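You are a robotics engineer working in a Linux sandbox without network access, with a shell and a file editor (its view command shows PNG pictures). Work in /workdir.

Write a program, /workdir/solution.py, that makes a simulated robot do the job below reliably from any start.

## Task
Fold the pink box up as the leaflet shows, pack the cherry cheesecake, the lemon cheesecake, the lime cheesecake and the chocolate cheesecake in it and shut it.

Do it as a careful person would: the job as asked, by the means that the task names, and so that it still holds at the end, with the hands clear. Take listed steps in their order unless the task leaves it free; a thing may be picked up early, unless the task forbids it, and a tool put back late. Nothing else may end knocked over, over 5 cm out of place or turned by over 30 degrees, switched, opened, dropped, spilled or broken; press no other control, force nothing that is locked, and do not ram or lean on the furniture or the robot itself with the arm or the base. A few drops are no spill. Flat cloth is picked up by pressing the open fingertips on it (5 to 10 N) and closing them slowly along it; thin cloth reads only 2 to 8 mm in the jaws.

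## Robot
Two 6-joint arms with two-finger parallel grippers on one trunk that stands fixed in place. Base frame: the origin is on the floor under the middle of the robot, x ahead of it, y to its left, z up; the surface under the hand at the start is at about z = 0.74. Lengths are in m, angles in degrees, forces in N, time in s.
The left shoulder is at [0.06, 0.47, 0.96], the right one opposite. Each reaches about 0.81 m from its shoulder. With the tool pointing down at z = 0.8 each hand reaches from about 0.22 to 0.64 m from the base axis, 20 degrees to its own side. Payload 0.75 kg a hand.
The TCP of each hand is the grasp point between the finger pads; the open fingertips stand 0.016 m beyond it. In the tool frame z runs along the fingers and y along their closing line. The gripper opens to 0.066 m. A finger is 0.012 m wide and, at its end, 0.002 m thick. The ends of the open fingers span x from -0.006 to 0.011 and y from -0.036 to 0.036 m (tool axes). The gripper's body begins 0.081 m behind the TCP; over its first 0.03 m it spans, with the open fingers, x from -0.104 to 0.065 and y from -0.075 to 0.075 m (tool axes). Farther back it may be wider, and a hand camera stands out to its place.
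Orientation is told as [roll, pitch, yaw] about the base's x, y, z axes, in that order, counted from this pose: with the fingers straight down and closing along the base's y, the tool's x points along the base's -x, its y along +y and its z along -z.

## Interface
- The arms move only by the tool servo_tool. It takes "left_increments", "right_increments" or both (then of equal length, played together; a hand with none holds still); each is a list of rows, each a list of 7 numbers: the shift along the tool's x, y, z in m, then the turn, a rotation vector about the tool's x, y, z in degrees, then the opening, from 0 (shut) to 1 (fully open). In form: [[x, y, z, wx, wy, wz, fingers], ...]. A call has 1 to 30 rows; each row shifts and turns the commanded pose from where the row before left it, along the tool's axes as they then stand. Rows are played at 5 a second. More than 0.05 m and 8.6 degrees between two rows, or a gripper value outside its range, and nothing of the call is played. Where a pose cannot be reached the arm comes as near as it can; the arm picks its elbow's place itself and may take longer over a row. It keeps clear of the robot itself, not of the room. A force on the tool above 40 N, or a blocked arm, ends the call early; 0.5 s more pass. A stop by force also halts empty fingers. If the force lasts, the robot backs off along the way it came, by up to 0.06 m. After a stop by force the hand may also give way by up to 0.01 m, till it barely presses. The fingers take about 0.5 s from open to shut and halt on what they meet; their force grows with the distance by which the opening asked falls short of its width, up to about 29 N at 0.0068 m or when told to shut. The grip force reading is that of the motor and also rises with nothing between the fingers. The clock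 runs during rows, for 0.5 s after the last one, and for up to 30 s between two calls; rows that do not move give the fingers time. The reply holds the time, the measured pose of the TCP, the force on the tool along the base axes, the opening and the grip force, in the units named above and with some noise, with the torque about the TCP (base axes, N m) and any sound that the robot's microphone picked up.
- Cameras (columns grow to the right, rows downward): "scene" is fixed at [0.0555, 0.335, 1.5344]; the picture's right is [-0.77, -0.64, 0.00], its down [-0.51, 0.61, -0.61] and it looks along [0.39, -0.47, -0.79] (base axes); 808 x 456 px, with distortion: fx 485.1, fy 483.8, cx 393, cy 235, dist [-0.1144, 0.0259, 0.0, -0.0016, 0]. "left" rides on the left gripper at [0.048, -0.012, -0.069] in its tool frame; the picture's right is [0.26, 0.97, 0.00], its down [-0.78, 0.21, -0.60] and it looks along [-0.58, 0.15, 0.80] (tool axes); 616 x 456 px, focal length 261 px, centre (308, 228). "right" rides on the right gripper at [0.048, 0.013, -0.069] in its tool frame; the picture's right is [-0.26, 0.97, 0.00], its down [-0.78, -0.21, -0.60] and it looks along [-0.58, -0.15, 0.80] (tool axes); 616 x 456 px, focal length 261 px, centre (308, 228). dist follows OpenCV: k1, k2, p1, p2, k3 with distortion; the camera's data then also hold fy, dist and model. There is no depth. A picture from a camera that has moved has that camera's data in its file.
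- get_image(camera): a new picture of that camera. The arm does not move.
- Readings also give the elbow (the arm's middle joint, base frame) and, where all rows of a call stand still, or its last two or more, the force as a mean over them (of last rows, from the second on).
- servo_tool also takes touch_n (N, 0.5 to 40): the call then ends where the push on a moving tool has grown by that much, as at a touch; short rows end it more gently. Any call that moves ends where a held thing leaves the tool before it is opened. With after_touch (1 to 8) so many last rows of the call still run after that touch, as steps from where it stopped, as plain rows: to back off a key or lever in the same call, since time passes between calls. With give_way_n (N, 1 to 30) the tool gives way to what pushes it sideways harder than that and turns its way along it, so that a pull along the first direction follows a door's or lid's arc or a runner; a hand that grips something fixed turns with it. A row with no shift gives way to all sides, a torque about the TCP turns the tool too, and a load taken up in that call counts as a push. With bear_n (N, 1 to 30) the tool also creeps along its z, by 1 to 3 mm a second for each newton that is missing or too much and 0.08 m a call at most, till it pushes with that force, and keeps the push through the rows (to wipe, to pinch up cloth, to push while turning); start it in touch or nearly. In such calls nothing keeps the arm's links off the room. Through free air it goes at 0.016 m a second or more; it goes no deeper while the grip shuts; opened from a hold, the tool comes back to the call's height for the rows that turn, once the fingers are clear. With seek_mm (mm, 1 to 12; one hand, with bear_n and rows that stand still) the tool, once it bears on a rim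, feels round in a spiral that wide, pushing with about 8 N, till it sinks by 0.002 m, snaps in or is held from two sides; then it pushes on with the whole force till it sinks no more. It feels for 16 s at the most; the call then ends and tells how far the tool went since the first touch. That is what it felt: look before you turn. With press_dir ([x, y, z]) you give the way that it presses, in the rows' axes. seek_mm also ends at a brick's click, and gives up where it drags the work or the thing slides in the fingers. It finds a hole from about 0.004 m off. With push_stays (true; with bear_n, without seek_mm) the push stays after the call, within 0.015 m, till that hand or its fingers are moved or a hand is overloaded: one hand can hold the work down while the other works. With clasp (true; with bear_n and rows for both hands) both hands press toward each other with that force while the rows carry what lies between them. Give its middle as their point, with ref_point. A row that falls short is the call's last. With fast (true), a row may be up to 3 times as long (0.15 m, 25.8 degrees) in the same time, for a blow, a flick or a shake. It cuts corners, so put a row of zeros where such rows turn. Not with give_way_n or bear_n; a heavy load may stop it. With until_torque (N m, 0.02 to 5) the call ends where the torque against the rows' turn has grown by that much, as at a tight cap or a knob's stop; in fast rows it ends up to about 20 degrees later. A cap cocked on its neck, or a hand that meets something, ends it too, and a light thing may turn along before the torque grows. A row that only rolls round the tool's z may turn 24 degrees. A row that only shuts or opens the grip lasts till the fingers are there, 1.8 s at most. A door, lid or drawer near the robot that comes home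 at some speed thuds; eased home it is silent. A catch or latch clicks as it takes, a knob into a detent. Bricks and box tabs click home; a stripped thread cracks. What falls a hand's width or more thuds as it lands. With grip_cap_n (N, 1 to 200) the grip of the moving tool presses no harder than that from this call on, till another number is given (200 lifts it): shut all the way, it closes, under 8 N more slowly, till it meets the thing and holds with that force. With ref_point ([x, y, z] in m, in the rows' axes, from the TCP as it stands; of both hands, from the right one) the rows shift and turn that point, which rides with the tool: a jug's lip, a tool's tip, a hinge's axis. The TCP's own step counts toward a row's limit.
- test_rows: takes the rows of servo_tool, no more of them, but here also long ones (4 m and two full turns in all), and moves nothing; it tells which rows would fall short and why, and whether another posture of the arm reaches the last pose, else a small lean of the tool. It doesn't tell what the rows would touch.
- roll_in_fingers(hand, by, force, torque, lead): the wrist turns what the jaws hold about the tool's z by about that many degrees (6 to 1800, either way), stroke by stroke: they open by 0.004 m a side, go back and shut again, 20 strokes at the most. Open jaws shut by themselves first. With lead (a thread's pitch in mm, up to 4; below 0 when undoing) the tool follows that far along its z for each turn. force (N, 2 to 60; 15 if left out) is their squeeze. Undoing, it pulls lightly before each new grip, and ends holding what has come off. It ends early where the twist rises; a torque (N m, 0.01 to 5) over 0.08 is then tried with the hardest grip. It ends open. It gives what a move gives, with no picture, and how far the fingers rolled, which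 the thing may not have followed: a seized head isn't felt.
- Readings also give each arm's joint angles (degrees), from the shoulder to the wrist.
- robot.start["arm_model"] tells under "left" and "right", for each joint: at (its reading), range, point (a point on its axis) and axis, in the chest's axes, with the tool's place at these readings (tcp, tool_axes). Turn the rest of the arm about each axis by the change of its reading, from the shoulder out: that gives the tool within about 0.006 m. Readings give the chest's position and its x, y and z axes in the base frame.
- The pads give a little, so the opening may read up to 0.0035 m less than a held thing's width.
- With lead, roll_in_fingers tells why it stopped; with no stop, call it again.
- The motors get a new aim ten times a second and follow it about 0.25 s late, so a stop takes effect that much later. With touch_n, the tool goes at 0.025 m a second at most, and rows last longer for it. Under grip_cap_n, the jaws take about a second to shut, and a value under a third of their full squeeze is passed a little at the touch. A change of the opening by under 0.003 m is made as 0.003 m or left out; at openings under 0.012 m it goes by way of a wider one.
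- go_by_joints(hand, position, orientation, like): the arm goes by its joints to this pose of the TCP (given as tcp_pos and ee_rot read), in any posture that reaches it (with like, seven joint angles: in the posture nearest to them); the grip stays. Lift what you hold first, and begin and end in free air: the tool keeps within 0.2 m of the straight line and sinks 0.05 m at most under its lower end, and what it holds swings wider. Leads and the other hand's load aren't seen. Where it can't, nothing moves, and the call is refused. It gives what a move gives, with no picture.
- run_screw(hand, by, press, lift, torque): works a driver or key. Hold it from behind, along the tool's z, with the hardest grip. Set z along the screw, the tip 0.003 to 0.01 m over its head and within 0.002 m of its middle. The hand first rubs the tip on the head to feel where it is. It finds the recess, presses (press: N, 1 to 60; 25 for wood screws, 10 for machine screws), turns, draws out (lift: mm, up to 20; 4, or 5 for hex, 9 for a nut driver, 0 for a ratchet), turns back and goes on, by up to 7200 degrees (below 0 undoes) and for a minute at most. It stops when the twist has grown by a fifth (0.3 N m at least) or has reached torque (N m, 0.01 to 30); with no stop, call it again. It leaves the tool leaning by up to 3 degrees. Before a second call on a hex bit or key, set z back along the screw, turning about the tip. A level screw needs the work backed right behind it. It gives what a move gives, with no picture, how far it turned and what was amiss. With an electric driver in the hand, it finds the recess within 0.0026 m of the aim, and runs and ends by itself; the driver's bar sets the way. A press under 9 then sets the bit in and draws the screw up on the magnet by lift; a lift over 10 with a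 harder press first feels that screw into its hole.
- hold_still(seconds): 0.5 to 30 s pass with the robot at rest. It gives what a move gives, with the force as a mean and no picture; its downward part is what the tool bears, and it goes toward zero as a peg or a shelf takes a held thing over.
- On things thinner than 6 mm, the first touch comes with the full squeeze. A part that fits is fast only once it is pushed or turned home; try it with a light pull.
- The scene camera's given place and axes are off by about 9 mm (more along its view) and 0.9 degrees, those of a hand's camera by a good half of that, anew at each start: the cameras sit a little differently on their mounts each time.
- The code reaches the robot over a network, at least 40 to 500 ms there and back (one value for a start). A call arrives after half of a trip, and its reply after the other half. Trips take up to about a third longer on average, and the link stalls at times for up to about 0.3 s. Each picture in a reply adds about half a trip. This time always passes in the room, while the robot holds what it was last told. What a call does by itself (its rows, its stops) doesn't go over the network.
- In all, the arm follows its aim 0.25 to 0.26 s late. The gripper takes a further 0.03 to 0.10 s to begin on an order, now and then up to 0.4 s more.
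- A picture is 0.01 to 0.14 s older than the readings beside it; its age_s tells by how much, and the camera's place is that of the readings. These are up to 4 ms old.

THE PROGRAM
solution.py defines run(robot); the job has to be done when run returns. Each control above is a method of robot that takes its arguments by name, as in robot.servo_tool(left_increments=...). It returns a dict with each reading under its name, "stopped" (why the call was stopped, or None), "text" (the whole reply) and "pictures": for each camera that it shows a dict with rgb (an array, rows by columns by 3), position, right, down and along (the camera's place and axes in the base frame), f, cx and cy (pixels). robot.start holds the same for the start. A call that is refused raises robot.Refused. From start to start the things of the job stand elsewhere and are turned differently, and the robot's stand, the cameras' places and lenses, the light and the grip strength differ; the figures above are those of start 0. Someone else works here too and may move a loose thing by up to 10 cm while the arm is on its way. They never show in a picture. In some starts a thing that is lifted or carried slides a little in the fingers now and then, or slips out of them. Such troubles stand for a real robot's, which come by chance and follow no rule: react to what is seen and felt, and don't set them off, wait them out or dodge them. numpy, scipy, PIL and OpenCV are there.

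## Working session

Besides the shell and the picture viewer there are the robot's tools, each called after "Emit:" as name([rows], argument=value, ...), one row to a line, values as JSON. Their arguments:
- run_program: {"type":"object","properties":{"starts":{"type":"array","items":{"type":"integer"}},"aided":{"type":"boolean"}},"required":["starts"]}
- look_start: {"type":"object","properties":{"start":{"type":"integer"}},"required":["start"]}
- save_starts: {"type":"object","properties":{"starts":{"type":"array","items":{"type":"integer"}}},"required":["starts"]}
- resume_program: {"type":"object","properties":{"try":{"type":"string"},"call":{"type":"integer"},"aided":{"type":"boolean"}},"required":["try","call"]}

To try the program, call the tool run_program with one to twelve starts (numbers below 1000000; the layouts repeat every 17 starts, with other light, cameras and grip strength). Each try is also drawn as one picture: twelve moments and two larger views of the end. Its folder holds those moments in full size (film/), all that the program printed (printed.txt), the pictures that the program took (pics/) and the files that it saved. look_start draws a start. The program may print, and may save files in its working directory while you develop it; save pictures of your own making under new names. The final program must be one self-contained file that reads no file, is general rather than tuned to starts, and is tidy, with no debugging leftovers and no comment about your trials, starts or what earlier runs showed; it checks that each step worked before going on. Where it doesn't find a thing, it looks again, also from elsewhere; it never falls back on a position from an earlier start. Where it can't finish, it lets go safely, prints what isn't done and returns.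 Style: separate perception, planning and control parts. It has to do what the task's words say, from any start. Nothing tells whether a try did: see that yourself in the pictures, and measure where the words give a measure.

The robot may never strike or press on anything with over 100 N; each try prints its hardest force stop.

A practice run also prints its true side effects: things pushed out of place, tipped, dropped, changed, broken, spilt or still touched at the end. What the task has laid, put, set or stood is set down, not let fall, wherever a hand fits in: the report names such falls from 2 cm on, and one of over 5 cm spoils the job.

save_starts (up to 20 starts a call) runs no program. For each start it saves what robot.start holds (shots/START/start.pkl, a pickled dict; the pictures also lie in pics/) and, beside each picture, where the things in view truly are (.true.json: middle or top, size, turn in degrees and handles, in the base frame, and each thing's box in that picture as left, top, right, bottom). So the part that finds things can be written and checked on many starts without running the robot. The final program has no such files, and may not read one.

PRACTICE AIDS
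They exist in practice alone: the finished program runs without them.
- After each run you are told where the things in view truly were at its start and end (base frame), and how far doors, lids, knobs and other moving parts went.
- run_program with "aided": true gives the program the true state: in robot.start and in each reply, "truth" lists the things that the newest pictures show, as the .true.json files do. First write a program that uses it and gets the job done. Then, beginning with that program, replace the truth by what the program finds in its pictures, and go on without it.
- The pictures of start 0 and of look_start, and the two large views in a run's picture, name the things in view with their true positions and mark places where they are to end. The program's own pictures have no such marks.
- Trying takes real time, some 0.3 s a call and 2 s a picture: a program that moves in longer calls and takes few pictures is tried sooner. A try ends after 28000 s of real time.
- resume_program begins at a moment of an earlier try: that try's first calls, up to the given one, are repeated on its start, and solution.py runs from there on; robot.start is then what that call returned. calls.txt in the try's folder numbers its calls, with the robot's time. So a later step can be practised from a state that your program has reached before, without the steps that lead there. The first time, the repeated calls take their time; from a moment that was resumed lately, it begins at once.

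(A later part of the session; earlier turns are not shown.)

```bash
cd /workdir; sed -n 1,420p src/parts/p2_perception.py
```

```text
# ==================================================================================================
# Perception: pictures, the box's outline, the state of the world, the cakes and their board
# ==================================================================================================

def camera_pose(data):
    return axes_pose([data['right'], data['down'], data['along']], data['position'])


def tool_pose(reply, hand):
    turn = Rotation.from_euler('xyz', reply[hand + '_ee_rot'], degrees=True).as_matrix()
    return pose(turn @ FINGERS_DOWN, reply[hand + '_tcp_pos'])


class Picture:
    """A camera's picture with its lens, and with its pixels sorted into card, robot and others."""

    SHRINK = 4                               # silhouettes are compared at this reduction

    def __init__(self, camera, data):
        rgb = np.asarray(data['rgb'], np.float32)
        self.camera, self.joints = camera, None
        self.height, self.width = rgb.shape[:2]
        self.focal = np.array([data['f'], data.get('fy', data['f'])])
        self.centre = np.array([data['cx'], data['cy']]) - 0.5
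        self.distortion = None if data.get('dist') is None else np.array(data['dist'], float)
        self.colour = cv2.GaussianBlur(rgb, (0, 0), 0.7)
        smooth = cv2.GaussianBlur(rgb, (0, 0), 1.0)
        self.pink = np.log(smooth + 4) @ np.float32([1, -2, 1])
        self.light = np.ascontiguousarray(smooth[..., 0])

        lit = self.light > 0.3 * np.percentile(self.light, 90)
        counts, bins = np.histogram(self.pink[lit], np.arange(0.2, 0.56, 0.02))
        typical = bins[np.argmax(counts)] + 0.01
        card = lit & (np.abs(self.pink - typical) < 0.06)
        self.card_pink = typical - 0.13
        self.dark = 0.25 * np.median(self.light[card]) if card.any() else 30
        self.robot = self.evidence = None

    def mask_robot(self, pieces):
        """Blank out the robot, given as convex pieces in the camera's frame."""
        mask = np.zeros((self.height, self.width), np.uint8)
        for corners in pieces:
            if corners[:, 2].min() > 0.012:
                pixels = np.clip(self.pixel(corners), -3000, 3000).astype(np.int32)
                cv2.fillConvexPoly(mask, cv2.convexHull(pixels), 1)
        self.robot = cv2.dilate(mask, np.ones((5, 5), np.uint8)).astype(np.float32)
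        self.light[(self.robot > 0) & (self.pink < self.card_pink)] = 0
        lit, pink = self.light > self.dark, self.pink > self.card_pink
        joined = cv2.morphologyEx(np.uint8(lit & pink), cv2.MORPH_CLOSE, np.ones((13, 13), np.uint8))
        other = (self.pink < self.card_pink - 0.05) & (joined == 0)      # not a white cut face
        votes = lit * (1.0 * pink - other)
        size = (self.width // self.SHRINK, self.height // self.SHRINK)
        self.evidence = cv2.resize(np.float32(votes), size, interpolation=cv2.INTER_AREA)

    def pixel(self, points):
        """Where points in the camera's frame are pictured."""
        flat = points[..., :2] / np.maximum(points[..., 2:], 1e-3)
        if self.distortion is not None:
            k1, k2, p1, p2, k3 = self.distortion
            x, y, r = flat[..., 0], flat[..., 1], np.minimum(dot(flat, flat), 2.0)
            skew = [2 * p1 * x * y + p2 * (r + 2 * x * x), p1 * (r + 2 * y * y) + 2 * p2 * x * y]
            flat = flat * (1 + k1 * r + k2 * r ** 2 + k3 * r ** 3)[..., None] + np.stack(skew, -1)
        return flat * self.focal + self.centre

    def inside(self, pixels, margin=2):
        corner = np.array([self.width, self.height]) - 1
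        return np.all((pixels > margin) & (pixels < corner - margin), axis=-1)

    def shows(self, points, margin=2):
        depth = points[..., 2]
        ahead = (depth > 0.03) & (np.abs(points[..., :2]).max(-1) < 1.3 * depth)
        return ahead & self.inside(self.pixel(points), margin)

    @staticmethod
    def sample(image, pixels):
        """An image's values at a two-dimensional array of pixels."""
        if not pixels.size:
            return np.zeros(pixels.shape[:2] + image.shape[2:])
        return cv2.remap(image, np.float32(pixels), None, cv2.INTER_LINEAR,
                         borderMode=cv2.BORDER_REPLICATE)

    def lit(self, pixels):
        return self.inside(pixels, 1) & (self.sample(self.light, pixels) > self.dark)

    def silhouette(self, frames):
        """The reduced mask of the card, whose panels' frames are given in the camera's."""
        mask = np.zeros(self.evidence.shape, np.uint8)
        for piece in BLANK.pieces:
            frame = frames[piece.panel]
            corners = piece.corners @ frame[:3, :2].T + frame[:3, 3] + frame[:3, 2] * CARD * MM / 2
            if corners[:, 2].max() > 0.03:
                eighths = np.clip((self.pixel(corners) + 0.5) / self.SHRINK * 8 - 4, -3e4, 3e4)
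                cv2.fillConvexPoly(mask, eighths.astype(np.int32), 1, shift=3)
        return mask


Outline = namedtuple('Outline', 'point across pixel normal gain panel outer')


def outline(picture, camera, frames):
    """The visible points of the card's edges, for a camera in the box frame.

    across is the way out of the pink in which a point has to move to cross its edge in the picture,
    gain the pixels that it crosses for a metre. An outer point has the table or a white cut face
    beside it, the others have card that lies farther off.
    """
    panel, _, along, outward, face, hole = BLANK.rim
    eye, axes, turns = camera[:3, 3], camera[:3, :3], frames[panel, :3, :3]
    point = BLANK.rim_points(frames)
    along, outward = (np.einsum('nij,nj->ni', turns, way) for way in (along, outward))
    facing = turns[:, :, 2] * face[:, None]
    faced = dot(facing, eye - point) > 0
    keep = faced | BLANK.is_cut & (dot(outward, eye - point) > 0)
    keep &= picture.shows((point - eye) @ axes, 4)
    point, along, outward, facing, faced, panel, hole, cut = (
        values[keep] for values in (point, along, outward, facing, faced, panel, hole, BLANK.is_cut))

    ray = point - eye
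    across = unit(np.cross(ray, along))
    across *= np.sign(np.where(faced, dot(across, outward), -dot(across, facing)))[:, None]
    pixel = picture.pixel(ray @ axes)
    tangent, crossing = ((picture.pixel((ray + 1e-4 * way) @ axes) - pixel) / 1e-4
                         for way in (along, across))
    normal = unit(np.c_[tangent[:, 1], -tangent[:, 0]])
    normal *= np.sign(dot(normal, crossing))[:, None]
    gain = dot(normal, crossing) + 1e-6

    strip = np.clip(-dot(across, facing), 0, 1) * CARD * MM * gain
    probes = [ray + across * (past / gain)[:, None] for past in (-3, 0, strip + 1, strip + 3)]
    before, on, near, far = (BLANK.cast(frames, eye, np.vstack(probes)).reshape(4, -1) - 1) * norm(ray)
    outer = np.isinf(near) & np.isinf(far) | hole & (np.abs(far) < 0.004) & (gain > 900)
    step = ~hole & (np.minimum(near, far) > 0.006) & np.isfinite(near + far)
    white = cut & ~hole & (strip > 3) & (near > -0.004)
    good = np.where(faced, outer | step | white, white & (before > 0.006))
    good &= (on > -0.0007) & np.isfinite(before) & (norm(tangent) > 0.25 * gain)
    return Outline(*(v[good] for v in (point, across, pixel, normal, gain, panel, outer | white)))


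def edge_offsets(picture, line, reach):
    """How many pixels from each outline point the pictured edge lies, and the weight of that."""
    steps = np.arange(-reach - 3, reach + 3.01, 0.5)
    pixels = line.pixel[:, None] + steps[:, None] * line.normal[:, None]
    pink, colour = picture.sample(picture.pink, pixels), picture.sample(picture.colour, pixels)
    usable = picture.lit(pixels)
    at = np.arange(6, len(steps) - 6)
    from_card = usable[:, at - 5] & usable[:, at] & usable[:, at + 5] \
        & (pink[:, at - 5] > picture.card_pink)
    fading = (pink[:, at - 3] - pink[:, at + 3]) * (pink[:, at + 5] < picture.card_pink - 0.08)
    shade = np.log(colour[..., 0] + 4)
    shading = np.abs(shade[:, at - 2] - shade[:, at + 2]) * (pink[:, at + 5] > picture.card_pink)
    strength = np.where(line.outer[:, None], np.maximum(fading, 0), shading) * from_card
    best = np.argmax(strength * np.exp(-0.5 * (steps[at] / (0.8 * reach)) ** 2), axis=1)
    rows = np.arange(len(best))

    window = colour[rows[:, None], best[:, None] + np.arange(1, 12)]
    contrast = (window[:, 0] - window[:, -1])[:, None]
    blend = np.clip(dot(window - window[:, -1:], contrast) / (dot(contrast, contrast) + 1e-6), 0, 1)
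    offset = np.where(line.outer, steps[best + 1] + 0.5 * blend.sum(1) - 0.25, steps[best + 6])
    found = strength[rows, best]
    return offset, np.where(line.outer, found > 0.12, 0.5 * (found > 0.05))


def finger_edges(width):
    """Points on the edges of the open fingers, the edges' directions and the ways off them."""
    edges = (((7.4, BLADE, 16), (15.43, 19.41, -24), np.linspace(0.08, 0.75, 14), (1, 0, 0)),
             ((-2.43, 0, 16), (-16.77, 3.91, -24), np.linspace(0.08, 1.2, 18), (-1, -1, 0)),
             ((7.4, 0, 16), (-2.43, 0, 16), np.linspace(0.25, 0.8, 6), (0, -1, 0.3)))
    rows = []
    for side, (start, end, parts, away) in itertools.product((1, -1), edges):
        start, end = ((np.array(p) * MM + [0, width / 2, 0]) * [1, side, 1] for p in (start, end))
        rows += [(start + part * (end - start), end - start, np.multiply(away, [1, side, 1]))
                 for part in parts]
    return [np.array(column) for column in zip(*rows)]


def robust_update(mean, covariance, start, measure, reaches, noise):
    """An iterated Kalman update that discounts outliers, begun at the state start.

    measure(state, reach) gives the Jacobian, offsets and weights of the edges found within reach.
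    Returns the new state, its covariance, and the size of each offset that is left.
    """
    state, information = start.copy(), np.linalg.inv(covariance)
    for reach in reaches:
        jacobian, offset, weight = measure(state, reach)
        change = np.zeros(len(state))
        for width in [reach / 2] + [reach / 4] * 5:
            left = (offset - jacobian @ change) / width
            trust = weight / (1 + left ** 2) ** 2 / max(noise, reach / 5) ** 2
            normal = jacobian.T @ (jacobian * trust[:, None]) + information
            change = np.linalg.solve(
                normal, jacobian.T @ (trust * offset) - information @ (state - mean))
        state += change
    covariance = np.linalg.inv(normal)
    left = np.where(weight > 0, np.abs(offset - jacobian @ change), np.inf)
    return state, (covariance + covariance.T) / 2, left


@dataclass
class Fit:
    """A state fitted to pictures, and how well they bear it out."""
    state: np.ndarray
    covariance: np.ndarray
    edges: int                               # outline points that are in the open
    matched: int                             # those of them that lie on a pictured edge
    cover: float                             # pink within the silhouette, less what is not pink
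    stray: float                             # share of the silhouette that is not pink

    @property
    def good(self):
        return self.matched >= 0.55 * (self.edges - 8) and self.stray < 0.05 and self.cover > 50


class World:
    """One Kalman filter for the arms' errors, the cameras' mounts, the box's place and its folds.

    Each arm has fixed offsets of its joints and offsets that wander as its posture changes.
    """

    OFFSETS = {'left': slice(0, 6), 'right': slice(6, 12)}
    WANDER = {'left': slice(12, 18), 'right': slice(18, 24)}
    MOUNT = {'left': slice(24, 30), 'right': slice(30, 36), 'scene': slice(36, 42)}
    PLACE = [42, 43, 44]
    FOLDS = 45
    WANDER_SIZE = np.radians([0.25, 0.25, 0.3, 0.45, 0.45, 0.4])
    REACHES = (40, 30, 20, 12, 8, 5, 3, 2.5)

    def __init__(self, start, arms):
        self.arms = arms
        self.scene = camera_pose(start['pictures']['scene'])
        self.last_seen = {hand: arms[hand].joints for hand in HANDS}
        self.board, self.cakes = None, {}
        self.state = np.zeros(self.FOLDS + BLANK.count)
        spread = np.full(len(self.state), 1e-4)
        for hand in HANDS:
            spread[self.OFFSETS[hand]] = np.radians([1.5, 1.2, 1.2, 3, 3, 3])
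            spread[self.WANDER[hand]] = self.WANDER_SIZE
            spread[self.MOUNT[hand]] = 0.004, 0.004, 0.007, 0.006, 0.006, 0.006
        spread[self.MOUNT['scene']] = 0.01, 0.01, 0.01, 0.012, 0.012, 0.012
        self.covariance = np.diag(spread ** 2)

    @property
    def place(self):
        return self.state[self.PLACE]

    @property
    def box(self):
        return on_table(self.place)

    @property
    def folds(self):
        return self.state[self.FOLDS:].copy()

    def angle(self, *names):
        """The sum of these folds, in degrees."""
        return float(np.degrees(sum(self.folds[BLANK.index[name]] for name in names)))

    def reset(self, index, value, spread):
        self.state[index] = value
        self.covariance[index] = self.covariance[:, index] = 0
        self.covariance[index, index] = spread ** 2

    def expect(self, spread, **degrees):
        """Folds were changed, and are now thought to be at these angles."""
        for name, angle in degrees.items():
            self.reset(self.FOLDS + BLANK.index[name], np.radians(angle), np.radians(spread))

    def loosen(self, spread, *names):
        """Folds may have changed by about so many degrees."""
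        indices = [self.FOLDS + BLANK.index[name] for name in names]
        self.covariance[indices, indices] += np.radians(spread) ** 2

    def nudge(self, shift, turn, place=None):
        """The box may have moved by about so many millimetres and degrees, or was put at a place."""
        self.covariance[self.PLACE, self.PLACE] += np.array([shift * MM] * 2 + [np.radians(turn)]) ** 2
        if place is not None:
            self.state[self.PLACE] = place

    def memory(self, hand, joints):
        """How much of the wandering offsets still holds at these joints."""
        return np.exp(-norm(joints - self.last_seen[hand]) / 1.2)

    def offsets(self, hand, joints):
        """True joint angles less their readings."""
        wander = self.state[self.WANDER[hand]] * self.memory(hand, joints)
        return self.state[self.OFFSETS[hand]] + wander

    def tool(self, hand):
        arm = self.arms[hand]
        return arm.kinematics.forward(arm.joints + self.offsets(hand, arm.joints))

    def camera(self, picture, state=None):
        """The true pose of a picture's camera, and its change with the state."""
        state, name = self.state if state is None else state, picture.camera
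        jacobian = np.zeros((6, len(state)))
        given = self.scene
        if name in HANDS:
            joints = picture.joints + state[self.OFFSETS[name]] + state[self.WANDER[name]]
            tool, axes, points = self.arms[name].kinematics.links(joints)
            given = tool @ self.arms[name].mount
        error = state[self.MOUNT[name]]
        camera = given @ pose(rot(error[3:]), error[:3])
        jacobian[:, self.MOUNT[name]] = np.kron(np.eye(2), given[:3, :3])
        if name in HANDS:
            by_joint = np.vstack([np.cross(axes, camera[:3, 3] - points).T, axes.T])
            jacobian[:, self.OFFSETS[name]] = jacobian[:, self.WANDER[name]] = by_joint
        return camera, jacobian

    def picture(self, camera, data):
        """Prepare a new picture, letting the folds creep and its arm's offsets wander first."""
        picture = Picture(camera, data)
        for name in list(BLANK.panels)[1:]:
            self.loosen(np.clip(self.angle(name) / 30, 0.1, 1), name)
        if camera in HANDS:
            arm, wander = self.arms[camera], self.WANDER[camera]
            picture.joints = arm.kinematics.solve(
                camera_pose(data) @ inverse(arm.mount), arm.joints)[0]
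            kept = self.memory(camera, arm.joints)
            self.state[wander] *= kept
            self.covariance[wander] *= kept
            self.covariance[:, wander] *= kept
            self.covariance[wander, wander] += np.diag(
                self.WANDER_SIZE ** 2 * (1 - kept ** 2) + np.radians(0.03) ** 2)
            self.last_seen[camera] = arm.joints
        view = inverse(self.camera(picture)[0])
        picture.mask_robot([apply(view, piece) for hand in HANDS for piece in self.robot_parts(hand)])
        return picture

    def robot_parts(self, hand):
        """Convex pieces that cover an arm and its gripper."""
        arm, block = self.arms[hand], cuboid(*[(-45, 45)] * 3)
        shoulder, elbow, _, wrist = arm.kinematics.links(arm.joints)[2][1:5]
        return [apply(self.tool(hand), piece) for piece in hand_parts(hand, arm.width)] + [
            np.vstack([block + elbow, block + end]) for end in (shoulder, wrist)]

    def fit_mount(self, picture):
        """Correct a hand camera's mount by where it shows its own open fingers."""
        arm, mount = self.arms[picture.camera], self.MOUNT[picture.camera]
        points, along, away = finger_edges(arm.width)
        red = np.ascontiguousarray(picture.colour[..., 0])

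        def pixels(error, shift=0):
            view = inverse(arm.mount @ pose(rot(error[3:]), error[:3]))
            return picture.pixel(apply(view, points + shift))

        def measure(state, reach):
            error = state[mount]
            pixel = pixels(error)
            tangent = pixels(error, 0.01 * along) - pixel
            normal = unit(np.c_[tangent[:, 1], -tangent[:, 0]])
            normal *= np.sign(dot(normal, pixels(error, MM * away) - pixel))[:, None]
            steps = np.arange(-reach - 3, reach + 3.01, 0.5)
            line = picture.sample(red, pixel[:, None] + steps[:, None] * normal[:, None])
            at = np.arange(6, len(steps) - 6)
            rise = np.log((line[:, at + 4] + 10) / (line[:, at - 4] + 10)) * (line[:, at + 4] > 60)
            best = rise.argmax(1)
            window = line[np.arange(len(best))[:, None], best[:, None] + np.arange(13)]
            finger = (window - window[:, -1:]) / (window[:, :1] - window[:, -1:] + 1e-6)
            jacobian = np.zeros((len(points), len(state)))
            jacobian[:, mount] = np.transpose(
                [dot(pixels(error + change) - pixel, normal) / 1e-6 for change in np.eye(6) * 1e-6])
            offset = steps[best] + 0.5 * np.clip(finger, 0, 1).sum(1) - 0.25
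            return jacobian, offset, 1.0 * (rise.max(1) > 0.45)

        state, covariance, left = robust_update(
            self.state, self.covariance, self.state, measure, (45, 30, 20, 12, 6, 3), 0.6)
        good = np.mean(left < 0.8) > 0.6
        if good:
            self.state, self.covariance = state, covariance
        return good

    def silhouettes(self, pictures, cameras, state):
        frames = on_table(state[self.PLACE]) @ BLANK.frames(state[self.FOLDS:])
        return [picture.silhouette(inverse(camera) @ frames)
                for picture, camera in zip(pictures, cameras)]

    def fit(self, pictures, start=None, reach=20):
        """Fit the card's outline to the pictures' edges."""
        lines = {}

        def measure_one(picture, state, reach):
            camera, by_state = self.camera(picture, state)
            box, frames = on_table(state[self.PLACE]), BLANK.frames(state[self.FOLDS:])
            line = lines[picture] = outline(picture, inverse(box) @ camera, frames)
            point, across = apply(box, line.point), line.across @ box[:3, :3].T
            jacobian = -np.c_[across, np.cross(point - camera[:3, 3], across)] @ by_state
            jacobian[:, self.PLACE] = np.c_[across[:, :2], np.cross(line.point, line.across)[:, 2]]
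            pivots, axes = BLANK.hinges(frames)
            swing = np.cross(axes, line.point[:, None] - pivots)
            jacobian[:, self.FOLDS:] = dot(swing, line.across[:, None]) * BLANK.carried_by[line.panel]
            return (jacobian * line.gain[:, None], *edge_offsets(picture, line, reach))

        def measure(state, reach):
            return map(np.concatenate, zip(*(measure_one(p, state, reach) for p in pictures)))

        state, covariance, left = robust_update(
            self.state, self.covariance, self.state if start is None else start, measure,
            [r for r in self.REACHES if r <= reach], 1.2)
        in_the_open = np.concatenate([
            line.outer & p.lit(line.pixel[:, None] + [[-2.5], [2.5]] * line.normal[:, None]).all(1)
            for p, line in lines.items()])
        tolerance = np.maximum(1.5, MM * np.concatenate([line.gain for line in lines.values()]))
        masks = self.silhouettes(pictures, [self.camera(p, state)[0] for p in pictures], state)
        votes = np.concatenate([p.evidence[mask > 0] for p, mask in zip(pictures, masks)])
        core = np.concatenate([p.evidence[cv2.erode(mask, None) > 0]
                               for p, mask in zip(pictures, masks)])
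        return Fit(state, covariance, int(in_the_open.sum()),
                   int(np.sum(in_the_open & (left < tolerance))), float(votes.sum()),
                   float(np.sum(core < -0.5) / max(1, np.sum(np.abs(core) > 0.5))))

    def search(self, pictures, start, spans):
        """The state whose silhouette covers the pink best, with some entries free within spans."""
        indices, (low, high) = list(spans), np.array(list(spans.values())).T
        cameras = [self.camera(picture, start)[0] for picture in pictures]
        random = np.random.default_rng(0)

        def filled(values):
            state = start.copy()
            state[indices] = values
```

```bash
cd /workdir; sed -n 420,620p src/parts/p2_perception.py
```

```text
            state[indices] = values
            return state

        def cover(values):
            masks = self.silhouettes(pictures, cameras, filled(values))
            departure = np.abs((values - start[indices]) / (high - low)).sum()
            return sum(p.evidence[m > 0].sum() for p, m in zip(pictures, masks)) - 10 * departure

        count = min(12 * len(spans) ** 2 + 12, 240)
        tried = np.vstack([start[indices], random.uniform(low, high, (count, len(spans)))])
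        scores = np.array([cover(values) for values in tried])
        for scale in 0.17 * 0.65 ** np.arange(8):
            best = np.argsort(-scores)[:2 + len(spans)]
            new = tried[random.choice(best, count // 3)]
            changed = random.uniform(size=new.shape) < max(0.5, 3 / len(spans))
            new += changed * random.normal(size=new.shape) * scale * (high - low)
            new = np.clip(new, low, high)
            tried = np.vstack([tried[best], new])
            scores = np.r_[scores[best], [cover(values) for values in new]]
        return filled(tried[np.argmax(scores)]), scores.max()

    def around(self, shift, turn):
        """Spans of the box's place within so many millimetres and degrees."""
        sizes = shift * MM, shift * MM, np.radians(turn)
        return {i: (self.state[i] - size, self.state[i] + size) for i, size in zip(self.PLACE, sizes)}

    def adopt(self, fit):
        if fit.good:
            self.state, self.covariance = fit.state, fit.covariance
        return fit.good

    def refit(self, pictures, guess, indices):
        """Fit from a guess, without what was believed about some entries of the state."""
        before = self.state.copy(), self.covariance.copy()
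        for index in indices:
            self.reset(index, guess[index], 0.15 if index >= self.PLACE[2] else 0.03)
        fit = self.fit(pictures, guess, 30)
        self.state, self.covariance = before
        return fit

    def follow(self, pictures, doubts=None, anywhere=False):
        """Update the box from pictures; doubts gives the range of folds that may be far off."""
        spans = {self.FOLDS + BLANK.index[name]: np.radians(span)
                 for name, span in (doubts or {}).items()}
        fit = self.fit(pictures)
        if spans and fit.good:
            guess, cover = self.search(pictures, fit.state, spans)
            changed = [i for i in spans if abs(guess[i] - fit.state[i]) > np.radians(6)]
            if changed and cover > fit.cover + 15:
                other = self.refit(pictures, guess, changed)
                if other.good and other.cover + other.matched > fit.cover + fit.matched:
                    fit = other
        if not fit.good:
            standing = self.FOLDS + np.flatnonzero(self.folds > np.radians(5))
            fit = self.refit(pictures, self.state, [*self.PLACE, *standing])
        for shift, turn in ((30, 10), (130, 45)) if anywhere else ():
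            if not fit.good:
                free = {**self.around(shift, turn), **spans}
                fit = self.refit(pictures, self.search(pictures, self.state, free)[0], free)
        return self.adopt(fit)

    def align(self, picture):
        """Fit the first picture of a camera whose pose is still several degrees off."""
        guess = self.search([picture], self.state, self.around(50, 12))[0]
        return self.adopt(self.fit([picture], guess, 30))

    def find_blank(self, pictures, cell=0.005):
        """Search the whole table for the flat blank."""
        grid, votes = level_grid(TABLE, (0.1, -0.75), (0.85, 0.5), cell), 0
        for picture in pictures:
            points = apply(inverse(self.camera(picture)[0]), grid)
            pixels = picture.pixel(points) / Picture.SHRINK
            votes += picture.shows(points) * picture.sample(picture.evidence, pixels)
        template = np.zeros((131, 131), np.float32)
        for piece in BLANK.pieces:
            cv2.fillConvexPoly(template, np.int32(np.round(piece.corners[:, ::-1] / cell + 65)), 1)
        guess = self.state.copy()
        guess[self.PLACE] = best_match(grid, votes, template, range(0, 360, 3))[0]
        return self.adopt(self.refit(pictures, guess, self.PLACE))


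def level_grid(height, low, high, cell):
    axes = [np.arange(a, b, cell) for a, b in zip(low, high)]
    return np.stack(np.meshgrid(*axes, [height], indexing='ij'), -1)[:, :, 0]


def best_match(grid, votes, template, turns):
    """The place (x, y, yaw) at which a square template gathers the most votes, and how many."""
    best, middle = (None, -np.inf), (len(template) - 1) / 2
    for turn in turns:
        turned = cv2.warpAffine(template, cv2.getRotationMatrix2D((middle, middle), turn, 1),
                                template.shape)
        score = cv2.filter2D(np.float32(votes), -1, turned, borderType=cv2.BORDER_CONSTANT)
        peak = np.unravel_index(score.argmax(), score.shape)
        if score[peak] > best[1]:
            best = np.r_[grid[peak][:2], np.radians(turn)], score[peak]
    return best


def plan_view(picture, camera, height, low, high, cell):
    """A level plane's points, their log colours, and which of them are in the open."""
    grid = level_grid(height, low, high, cell)
    points = apply(inverse(camera), grid)
    pixels = picture.pixel(points)
    clear = picture.shows(points) & (picture.sample(picture.robot, pixels) < 0.5)
    return grid, np.log(picture.sample(picture.colour, pixels) + 6), clear


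def find_board(views, cell=0.004):
    """The place of the blue-grey board from (picture, camera) views, or None."""
    votes = 0
    for picture, camera in views:
        grid, colour, clear = plan_view(picture, camera, TABLE + BOARD_SIZE[2] * MM,
                                        (0.15, -0.2), (0.72, 0.36), cell)
        if clear.sum() > 3000:
            clear &= colour[..., 1] > np.median(colour[..., 1][clear]) - 0.7
            blue = colour @ [-1, -1, 2] - 3 * np.maximum(0, colour @ [1, -2, 1] - 0.15)
            votes += clear * np.clip((blue - np.percentile(blue[clear], 35) - 0.75) / 0.3, -1, 1)
    if np.isscalar(votes):
        return None
    x, y = np.meshgrid(*[np.arange(-48, 49) * cell / MM] * 2, indexing='ij')
    beyond = np.maximum(np.abs(x) - BOARD_SIZE[0] / 2, np.abs(y) - BOARD_SIZE[1] / 2)
    template = np.where(beyond < 0, 1.0, -1.0 * (beyond < 16)) / np.sum(beyond < 0)
    place, score = best_match(grid, votes, np.float32(template), range(-90, 90, 2))
    return place if score > 0.45 else None


Sighting = namedtuple('Sighting', 'score top tint')


def find_cakes(picture, camera, height, low=(0.2, -0.3), high=(0.72, 0.36)):
    """The rings of cream at a height, the clearest first, with their toppings' colour against it."""
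    grid, colour, clear = plan_view(picture, camera, height, low, high, MM)
    rows, columns = clear.shape
    margin, bearings = 32, np.arange(24) * 15
    green = np.pad(cv2.GaussianBlur(colour[..., 1], (0, 0), 0.8), margin)
    blue = np.pad(cv2.GaussianBlur(colour[..., 2], (0, 0), 2), margin)
    clear = np.pad(clear, margin)

    def out(image, bearing, *radii):
        corners = [(margin + round(r * cosd(bearing)), margin + round(r * sind(bearing)))
                   for r in radii]
        return np.array([image[i:i + rows:2, j:j + columns:2] for i, j in corners])

    total = seen = 0
    for bearing in bearings:
        edge = out(green, bearing, 19, 21, 23).max(0) - out(green, bearing, 25, 27, 29).min(0)
        topping = out(blue, bearing, 19, 21, 23).max(0) - out(blue, bearing, 11).min(0)
        visible = out(clear, bearing, 20, 28).all(0)
        total = total + visible * np.clip(np.minimum(edge, topping) / 0.25, -1, 1)
        seen = seen + visible
    score = cv2.GaussianBlur(np.float32(total / np.maximum(seen, 20)), (0, 0), 1)

    colour = np.pad(colour, ((margin, margin), (margin, margin), (0, 0)))
    ring = np.round(20.5 * np.array([cosd(bearings), sind(bearings)])).astype(int)
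    sightings = []
    while score.max() > 0.5:
        i, j = np.unravel_index(score.argmax(), score.shape)
        u, v = margin + 2 * i, margin + 2 * j
        tint = np.median(colour[u - 9:u + 10, v - 9:v + 10], axis=(0, 1)) \
            - np.median(colour[u + ring[0], v + ring[1]], axis=0)
        sightings.append(Sighting(float(score[i, j]), grid[2 * i, 2 * j], tint))
        cv2.circle(score, (int(j), int(i)), 20, 0, -1)
    return sightings


def flavour_of(tint):
    """Which cake has a topping of this log colour against its cream."""
    known = {'cherry': (-0.25, -1.15), 'lemon': (0, -0.1), 'lime': (-0.5, -0.25),
             'chocolate': (-1.1, -1.35)}
    weights = np.array([[2, -2], [1, 0]])
    return min(known, key=lambda name: norm(weights @ (tint[:2] - known[name])))


def fit_rim(picture, camera, guess, up=UP):
    """The middle of a cake's top from the edge of its cream, and the share of it that was seen."""
    bearings = np.arange(60)[:, None] * 6
    first = unit(np.cross(up, [1, 0, 0]))
    spokes = cosd(bearings) * first + sind(bearings) * np.cross(up, first)
    green = np.ascontiguousarray(picture.colour[..., 1])

    def measure(top, reach):
        steps = np.arange(-reach - 1, reach + 1.01, 0.25)
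        points = top + (CREAM_RADIUS + steps)[:, None] * spokes[:, None] * MM
        pixels = picture.pixel(apply(inverse(camera), points))
        line = picture.sample(green, pixels)
        drop = (line[:, :-4] - line[:, 4:]) / (line.max(1, keepdims=True) + 10)
        near_peak = np.abs(np.arange(drop.shape[1]) - drop.argmax(1)[:, None]) <= 3
        weight = np.maximum(drop, 0) ** 2 * near_peak + 1e-9
        clear = picture.inside(pixels).all(1) & (picture.sample(picture.robot, pixels).max(1) < 0.5)
        ray = top + CREAM_RADIUS * MM * spokes - camera[:3, 3]
        jacobian = (spokes - up * (dot(ray, spokes) / (ray @ up))[:, None]) / MM
        return jacobian, weight @ steps[2:-2] / weight.sum(1), 1.0 * (clear & (drop.max(1) > 0.08))

    guess = np.array(guess, float)
    top, _, left = robust_update(guess, np.diag([0.02, 0.02, 0.004]) ** 2, guess, measure,
                                 (5, 4, 3, 2), 1.0)
    return top, float(np.mean(left < 0.6))
```

```bash
cd /workdir; sed -n 1,400p src/parts/p3_planning.py
```

```text
# ==================================================================================================
# Planning: the hands' waypoints in the box frame, where to put the box, and routes through the air
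# ==================================================================================================

@dataclass
class Key:
    """A waypoint of a hand.

    width is the opening asked for (None keeps it). The tool pushes with force at the point at,
    given in tool axes from between the fingertips. The way to the key takes at least so many rows.
    """
    pose: np.ndarray
    width: float = None
    force: tuple = (0, 0, 0)
    at: tuple = (0, 0, 0)
    rows: int = 0

    @property
    def tip(self):
        return apply(self.pose, TIP)

    @property
    def wrench(self):
        lever = self.pose[:3, :3] @ (TIP + np.multiply(self.at, MM))
        return np.r_[self.force, np.cross(lever, self.force)]

    def on(self, frame):
        return replace(self, pose=frame @ self.pose, force=frame[:3, :3] @ self.force)

    def shifted(self, *shift):
        return replace(self, pose=pose(position=np.multiply(shift, MM)) @ self.pose)

    def raised(self, height):
        return self.shifted(0, 0, height)

    def backed(self, distance):
        return replace(self, pose=self.pose @ pose(position=(0, 0, -distance * MM)))

    def jaws(self, width, rows=0):
        return replace(self, width=width, rows=rows)

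    def pressing(self, newtons):
        return replace(self, force=-newtons * UP)


def tool_key(point, along, across, width=None, force=(0, 0, 0), at=(0, 0, 0)):
    """The key with fingers along one way, jaws across another, and the tool's point at on a point."""
    z = unit(along)
    x = unit(np.cross(across, z))
    axes = np.c_[x, np.cross(z, x), z]
    position = np.multiply(point, MM) - axes @ (TIP + np.multiply(at, MM))
    return Key(pose(axes, position), width, force, at)


def leaning(point, tilt, heading=90, **more):
    """The key with level jaws and fingers that point down and, by tilt, towards a heading."""
    way = np.array([cosd(heading), sind(heading), 0])
    return tool_key(point, way * sind(tilt) - UP * cosd(tilt), np.cross(UP, way), **more)


LOWER, MIDDLE, UPPER = -1, 0, 1


def straddling(y, z, tilt, width, finger=MIDDLE, push=(0, 0), squeeze=0, x=0):
    """The key with jaws in the box's lengthwise plane, and one fingertip or their middle at y, z."""
    return tool_key((x, y, z), (0, sind(tilt), -cosd(tilt)), (0, -cosd(tilt), -sind(tilt)),
                    width - squeeze, (0, *push), (0, -finger * width / 2, 0))


def card_point(name, x, y, z, **degrees):
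    """Where a point of the flat blank is once it is folded."""
    return apply(BLANK.frame(name, **degrees), np.array([x, y, z]) * MM) / MM


# Viewpoints in the box frame, and in the base frame.
ABOVE_BASE = leaning((0, 60, 170), 0, -90, width=OPEN)
ABOVE_FRONT = leaning((0, -68, 170), 0, -90, width=OPEN)
ABOVE_LID = leaning((0, 300, 260), -31, width=OPEN)
BEFORE_FRONT = leaning((0, -135, 180), 22, width=OPEN)
TABLE_VIEWS = {
    'left': [leaning(point, tilt, heading, width=OPEN) for point, tilt, heading in (
        ((310, 100, 1005), -10, -20), ((400, 220, 1005), 0, -110), ((400, 180, 1000), -10, -70),
        ((450, 140, 990), 10, -70))],
    'right': [leaning(point, tilt, heading, width=OPEN) for point, tilt, heading in (
        ((400, -340, 1005), -10, 90), ((300, -220, 1005), -10, 20), ((400, -200, 1005), 0, 70))]}
LEFT_PARK = leaning((360, 190, 930), 20, -60, width=OPEN)


class Crease:
    """The pinch that raises a panel from a parent that lies flat.

    One finger stands on the parent, inset from the hinge. The other takes the panel's free edge.
    The jaws close while the hand rolls inward about the standing finger.
    """

    FLAT = 5                                 # up to this angle a panel is taken from the table
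    LIFTING_PRESS, BENDING_PRESS = 21, 14    # newtons on the standing finger
    MOST_ROLL, BENDING_ROLL = 44, 32

    def __init__(self, hinges, hinge, outward, length, sign, inset, first, lip=0):
        self.hinges, self.length, self.sign, self.lip = hinges, length, sign, lip
        self.hinge, self.outward = np.r_[hinge, 0.0], np.r_[outward, 0.0]
        self.inset, self.first = inset, first

    def rest(self, fold, held=1):
        return rest_angle(fold - 10 * (len(self.hinges) - 1), held)

    def corners(self, inset, fold, roll):
        """The panel's corners from the standing finger: along the jaws, and up the fingers."""
        along = np.array([cosd(fold), sind(fold)])
        half = np.array([along[1], -along[0]]) * CARD / 2
        root = [inset + BLADE + self.lip * cosd(fold / 2), self.lip * sind(fold / 2) - CARD / 2]
        points = np.array([half, self.length * along + half, self.length * along - half]) + root
        return points @ [cosd(roll), sind(roll)] - BLADE, points @ [-sind(roll), cosd(roll)]

    def width(self, inset, fold, roll):
        """The opening at which the closing finger touches the panel."""
        across, up = self.corners(inset, fold, roll)
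        width = (across - np.maximum(up, 0) * np.tan(np.radians(5)))[1:].max()
        return max(width, np.interp(0, up[:2], across[:2])) if up[1] > 0 else width

    def start(self, fold):
        """The inset and the roll with which the open jaws go over the panel."""
        roll = -2.8 if fold < self.FLAT else np.clip(0.45 * (fold - 40), -1, 5)
        return min(self.inset, (OPEN - 4 - self.width(0, fold, roll)) / cosd(roll)), roll

    def key(self, inset, roll, width, press=0, brace=0):
        across = self.outward * cosd(roll) + UP * sind(roll)
        return tool_key(self.hinge - self.outward * (inset + BLADE) + UP * CARD,
                        self.outward * sind(roll) - UP * cosd(roll), self.sign * across, width,
                        -press * UP - brace * self.outward, (0, -self.sign * (width / 2 + BLADE), 0))

    def touching(self, inset, stage, press=0, brace=0):
        return self.key(inset, stage[1], self.width(inset, *stage), press, brace)

    def lifting(self, inset, fold, roll):
        """Stages (fold, roll) in which the edge stays at one spot of the closing finger."""
        rolls = np.arange(-2, self.MOST_ROLL + 4.1, 0.5)
        spot = self.corners(inset, fold, roll)[1][1]
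        stages = [(fold, roll)]
        while stages[-1][1] < self.MOST_ROLL \
                and stages[-1][0] + 5 <= (self.first if fold < self.FLAT else 90):
            angle = stages[-1][0] + 5
            heights = [-self.corners(inset, angle, r)[1][1] for r in rolls]
            stages.append((angle, float(np.interp(-spot, heights, rolls))))
        return stages

    def bending(self, inset, fold, roll, target):
        """Stages (fold, roll) in which the closing finger slides over the panel and bends it.

        The panel goes to the target, or as near to it as the standing finger lets it.
        """
        stages, last = [], -np.inf
        for angle in np.arange(min(target, np.interp(inset, (20, 44), (125, 166))), 20, -1):
            rolled = np.interp(angle, (fold, self.BENDING_ROLL + 90), (roll, self.BENDING_ROLL))
            if last + 3.3 < self.width(inset, angle, rolled) < OPEN - 3:
                stages.insert(0, (angle, rolled))
                last = self.width(inset, angle, rolled)
        return stages

    def extremes(self):
        inset, roll = self.start(0)
        return [self.key(inset, roll, OPEN), self.key(self.inset, self.BENDING_ROLL, 20)] + [
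            self.key(inset, roll, 20) for roll in np.linspace(0.5, 1, 4) * self.MOST_ROLL]

    def astride(self, fold):
        """The key that takes the standing panel by its faces."""
        along = self.outward * cosd(fold) + UP * sind(fold)
        return tool_key(self.hinge + 22 * along + UP * CARD / 2, -along,
                        self.sign * (self.outward * sind(fold) - UP * cosd(fold)), 40)


CREASES = {'side_l': Crease(['side_l'], (-81.5, 0), (-1, 0), 49.2, -1, 44, 26),
           'side_r': Crease(['side_r'], (81.5, 0), (1, 0), 49.2, 1, 44, 26),
           'inner': Crease(['inner', 'top'], (0, -128.3), (0, -1), 47.7, 1, 16, 41, lip=6.5)}


class Twist:
    """A hold on a panel's two faces, by which the hand turns it about its hinge.

    The panel is turned to target and held there. Other hinges go along to the angles in bends.
    """

    def __init__(self, name, point, way, sign, target, held, least, steady=None, bends=None):
        self.name, self.target, self.held, self.least = name, target, held, least
        self.steady, self.bends = steady or {}, bends or {}
        self.hold = tool_key((*point, CARD / 2), (*way, 0), (0, 0, sign))

    def key(self, folds, **degrees):
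        return self.hold.on(BLANK.frame(self.name, folds, **degrees))

    def sweep(self, folds, angle):
        """Keys from the panel at an angle to the panel at its target."""
        now = {name: np.degrees(folds[BLANK.index[name]]) for name in self.bends}
        keys = []
        for part in np.linspace(0, 1, int(abs(self.target - angle) / 7) + 2):
            bent = {name: now[name] + part * (end - now[name]) for name, end in self.bends.items()}
            bent[self.name] = angle + part * (self.target - angle)
            keys.append(self.key(folds, **bent, **self.steady))
        return keys

    def extremes(self, folds):
        keys = self.sweep(folds, 0)
        return [keys[0].backed(45)] + keys[::6] + keys[-1:]


def make_twists():
    twists = [Twist('flap', (0, 297), (-sind(10), -cosd(10)), 1, 110, 0, 42,
                    bends={'back': 8, 'lid': 3})]
    for s, end in ((1, '_r'), (-1, '_l')):
        twists.append(Twist('wing' + end, (s * 109, 246), (-s * sind(30), -cosd(30)), s, 162, 10, 87))
        for ear, way, lean in (('front_ear', -1, 20), ('back_ear', 1, 10)):
            twists.append(Twist(ear + end, (s * 107, way * 121), (-s * cosd(lean), way * sind(lean)),
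                                way, 158, 4, 65, steady={'side' + end: 88}))
    return {twist.name: twist for twist in twists}


TWISTS = make_twists()
EARS = ('front_ear_l', 'back_ear_l', 'back_ear_r', 'front_ear_r')
WINGS = ('wing_r', 'wing_l')

# Ways in which fingertips press the card on the table, the preferred first.
BASE_PINS = {'right': [leaning((15, 10, CARD), -18, width=50, at=(-5, 0, 0))],
             'left': [leaning((0, -15, CARD), tilt, width=60, at=(5, 0, 0)) for tilt in (20, 26)]}
FRONT_PINS = {end: [leaning((x, -168, CARD), tilt, 90 + turn, width=0, at=(5, 0, 0))
                    for tilt, turn in ((32, 0), (26, 0), (38, 0), (44, 15))]
              for end, x in (('_l', 55), ('_r', -55))}


def front_scoop():
    """The lower finger goes under the inner wall's edge and wedges the front wall up."""
    key = functools.partial(straddling, tilt=32, width=56, finger=LOWER)
    return ([key(-195, 50), key(-190, 6)],
            [key(-165, 5, push=(1, 0)), key(-130, 7, push=(2, 0)), key(-104, 26, push=(3, 1)),
             key(-85, 40, push=(3, 0))],
            [key(-100, 36), key(-125, 42), key(-165, 80), key(-210, 75)])


ASIDE = 30                                   # the left hand's x on the front wall; it leaves room


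def front_roll(least_tilt):
    """The lower finger stands the front wall up, the upper one rolls the inner wall over the ears."""
    def key(y, z, tilt, width, push=(0, 0), squeeze=0):
        return straddling(y, z, max(tilt, least_tilt), width, UPPER, push, squeeze, ASIDE)

    return ([key(-160, 70, 45, 50), key(-145, 72, 45, 50)],
            [key(-108, 87, 45, 50, (1, 0)), key(-72, 90, 45, 50, (2, -1)),
             key(-50, 78, 45, 56, (2, -2)), key(-47, 65, 45, 56, (1, -3))],
            [key(-52, 78, 45, 56), key(-75, 90, 45, 56), key(-100, 90, 45, 56)],
            [key(-80, 84, 45, 54, (1, -1)), key(-62, 73, 45, 54, (1, -2)),
             key(-58, 60, 45, 54, (0, -3))],
            [key(-58, 49, 40, 46, (0, -5)), key(-59, 40, 36, 40, (0, -6)),
             key(-58, 35, 32, 32, (0, -6), 2), key(-58, 30, 30, 26, (0, -6), 3)])


def on_wall(z, width, tilt=6, x=0):
    """The left jaws astride the finished front wall."""
    return straddling(-75.75, z, tilt, width, x=x)


def backing_wall(force):
    """The left jaws astride the half-closed front wall, the outer fingertip against it."""
    return straddling(-80.5, 22, 11, 26, LOWER, (force, -4), x=ASIDE)


def on_inner_wall(y, z, force=0):
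    """The right fingertips inside the box, beside the left hand, pointing at the inner wall."""
    return leaning((-38, y, z), 48, -87, width=0, force=(0, -force, force / 8), at=(-5, 0, 0))


def on_ridge(y, z, force=0):
    """The right fingers' flank on the front wall's top, beside the left hand."""
    return leaning((-42, y, z), 68, -80, width=0, at=(7.5, 0, -7)).pressing(force)


def tipped(angle):
    """The box tipped up about its front edge, in the box frame."""
    return hinged(np.array([0, -80.5, 0]) * MM, (np.radians(angle), 0, 0))


def behind(y, z, width=0, **more):
    """The right hand reaching in from behind the box."""
    return leaning((0, y, z), -45, width=width, **more)


TIPPING = 27                                             # by which the box is tipped to get under it


def beyond_flap(y, z):
    """The right hand at the flap's end of the tipped box."""
    return behind(y, z).on(tipped(TIPPING - 9))


def under_flap(back, lid):
    return behind(*card_point('lid', 0, 292, 0, back=back, lid=lid)[1:])


def behind_lid(back, lid, along, depth=0, force=0):
    """The right fingertips on the lid's outside, so far along it from the back wall."""
    tilt = float(np.interp(back + lid, (130, 165), (45, 20)))
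    outward = np.array([0, sind(back + lid), -cosd(back + lid)])
    flank = -5 * np.clip(4 * outward @ [0, -cosd(tilt), sind(tilt)], -1, 1)
    return leaning(card_point('lid', 0, 128.3 + along, depth, back=back, lid=lid), -tilt,
                   width=OPEN, force=-force * outward, at=(flank, 0, 0))


def on_flap(slope, flap, off=0, force=0, back=86):
    """The left jaws over the corner of lid and flap, the lower fingertip on the flap."""
    degrees = dict(back=back, lid=180 - slope - back, flap=flap)
    point = card_point('flap', 0, 298.2, -off, **degrees)
    return straddling(*point[1:], 45, 28, LOWER, force * BLANK.frame('flap', **degrees)[1:3, 2])


def on_lid(slope, tilt, width, force=0, off=0):
    """The left jaws over the lid's front edge, the upper fingertip on the lid."""
    point = card_point('lid', 0, 256.3, -off, back=86, lid=94 - slope)
    return straddling(*point[1:], tilt, width, UPPER, (0, -force))


def on_front_edge(z, force=0):
    """Both left fingertips on the line where the lid meets the front wall."""
    return leaning((0, -73, z), 3, width=OPEN).pressing(force)


SPOTS = ((-30, 33), (30, 33), (-30, -24), (30, -24))     # the cakes' places, the back row first
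GRIP_DEPTH = 11.5                                        # of the pads' middle under a cake's top


def on_cake(top, tilt, heading, width=None):
    """The left jaws about a cake whose top has its middle at a point, in metres."""
    return leaning(top / MM - GRIP_DEPTH * UP, tilt, heading, width=width, at=(0, 0, -5))


def spot_top(spot):
    return np.r_[spot, CARD + CAKE_HEIGHT - 2.5] * MM


def most_tilt(spot):
    """How far the fingers can lean at a spot without meeting the front wall."""
    return 31 if spot[1] > 0 else 22


Stage = namedtuple('Stage', 'wish folds needs')


def make_stages():
    """For each stage: the best place for the box, its folds, and what the hands have to reach.

    A need is a hand with a list of options, each a list of keys.
    """
    flat = BLANK.folds()
    sides = BLANK.folds(side_l=88, side_r=88)
    ears = BLANK.folds(sides, **dict.fromkeys(EARS, 88))
    raised = BLANK.folds(ears, front=33, inner=20)
    tray = BLANK.folds(ears, front=90, top=80, inner=100)
    back = BLANK.folds(tray, back=35, lid=10)
    scoop, pin = front_scoop(), ('right', [BASE_PINS['right']])

    def pinches(name):
        return 'right', [CREASES[name].extremes()]

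    def twists(names, folds):
        return [('right', [TWISTS[name].extremes(folds)]) for name in names]

    def any_of(keys):
        return 'left', [[key] for key in keys]

    rolls = ('left', [[part[-1] for part in front_roll(tilt)] for tilt in (30, 34)])
    front_needs = [('left', [scoop[0] + scoop[1]]), pinches('inner'), pin]
    ear_needs = [any_of(keys) for keys in FRONT_PINS.values()] + twists(EARS, sides)
    spots = [any_of(on_cake(spot_top(spot), tilt, 90, 55) for tilt in (10, most_tilt(spot)))
             for spot in SPOTS]
    return {
        'side_l': Stage((405, -190, 180), flat, [pinches('side_l')]),
        'side_r': Stage((395, -190, 180), flat, [pinches('side_r')]),
        'ears': Stage((365, -180, 183), sides, ear_needs),
        'front': Stage((365, -180, 183), ears, front_needs),
        'roll': Stage((365, -180, 183), raised, [rolls, pin]),
        'lock': Stage((360, -118, 183), tray, [
            ('left', [[on_wall(20, 25, 8, ASIDE)]]),
            ('right', [[on_ridge(-76, 55), on_inner_wall(-70, 20)]])]),
        'back': Stage((355, -118, 185), tray, [
            ('left', [[on_wall(22, 25), on_wall(85, 36), on_wall(22, 25).on(tipped(TIPPING))]]),
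            ('right', [[beyond_flap(345, 30), under_flap(35, 5), under_flap(91, 30)]])]),
        'wings': Stage((355, -118, 185), back,
                       [any_of(BASE_PINS['left'])] + twists(WINGS + ('flap',), back)),
        'pack': Stage((325, -95, 183), back, spots + [
            ('left', [[on_flap(23, 55, 30), on_flap(12, 100), on_lid(0, 3, 32)]]),
            ('left', [[on_front_edge(90), on_front_edge(52)]]),
            ('right', [[behind(290, 35, OPEN), behind_lid(90, 10, 128), behind_lid(90, 67, 62),
                        behind(84, 38, OPEN)]])])}


STAGES = make_stages()


class Planner:
```

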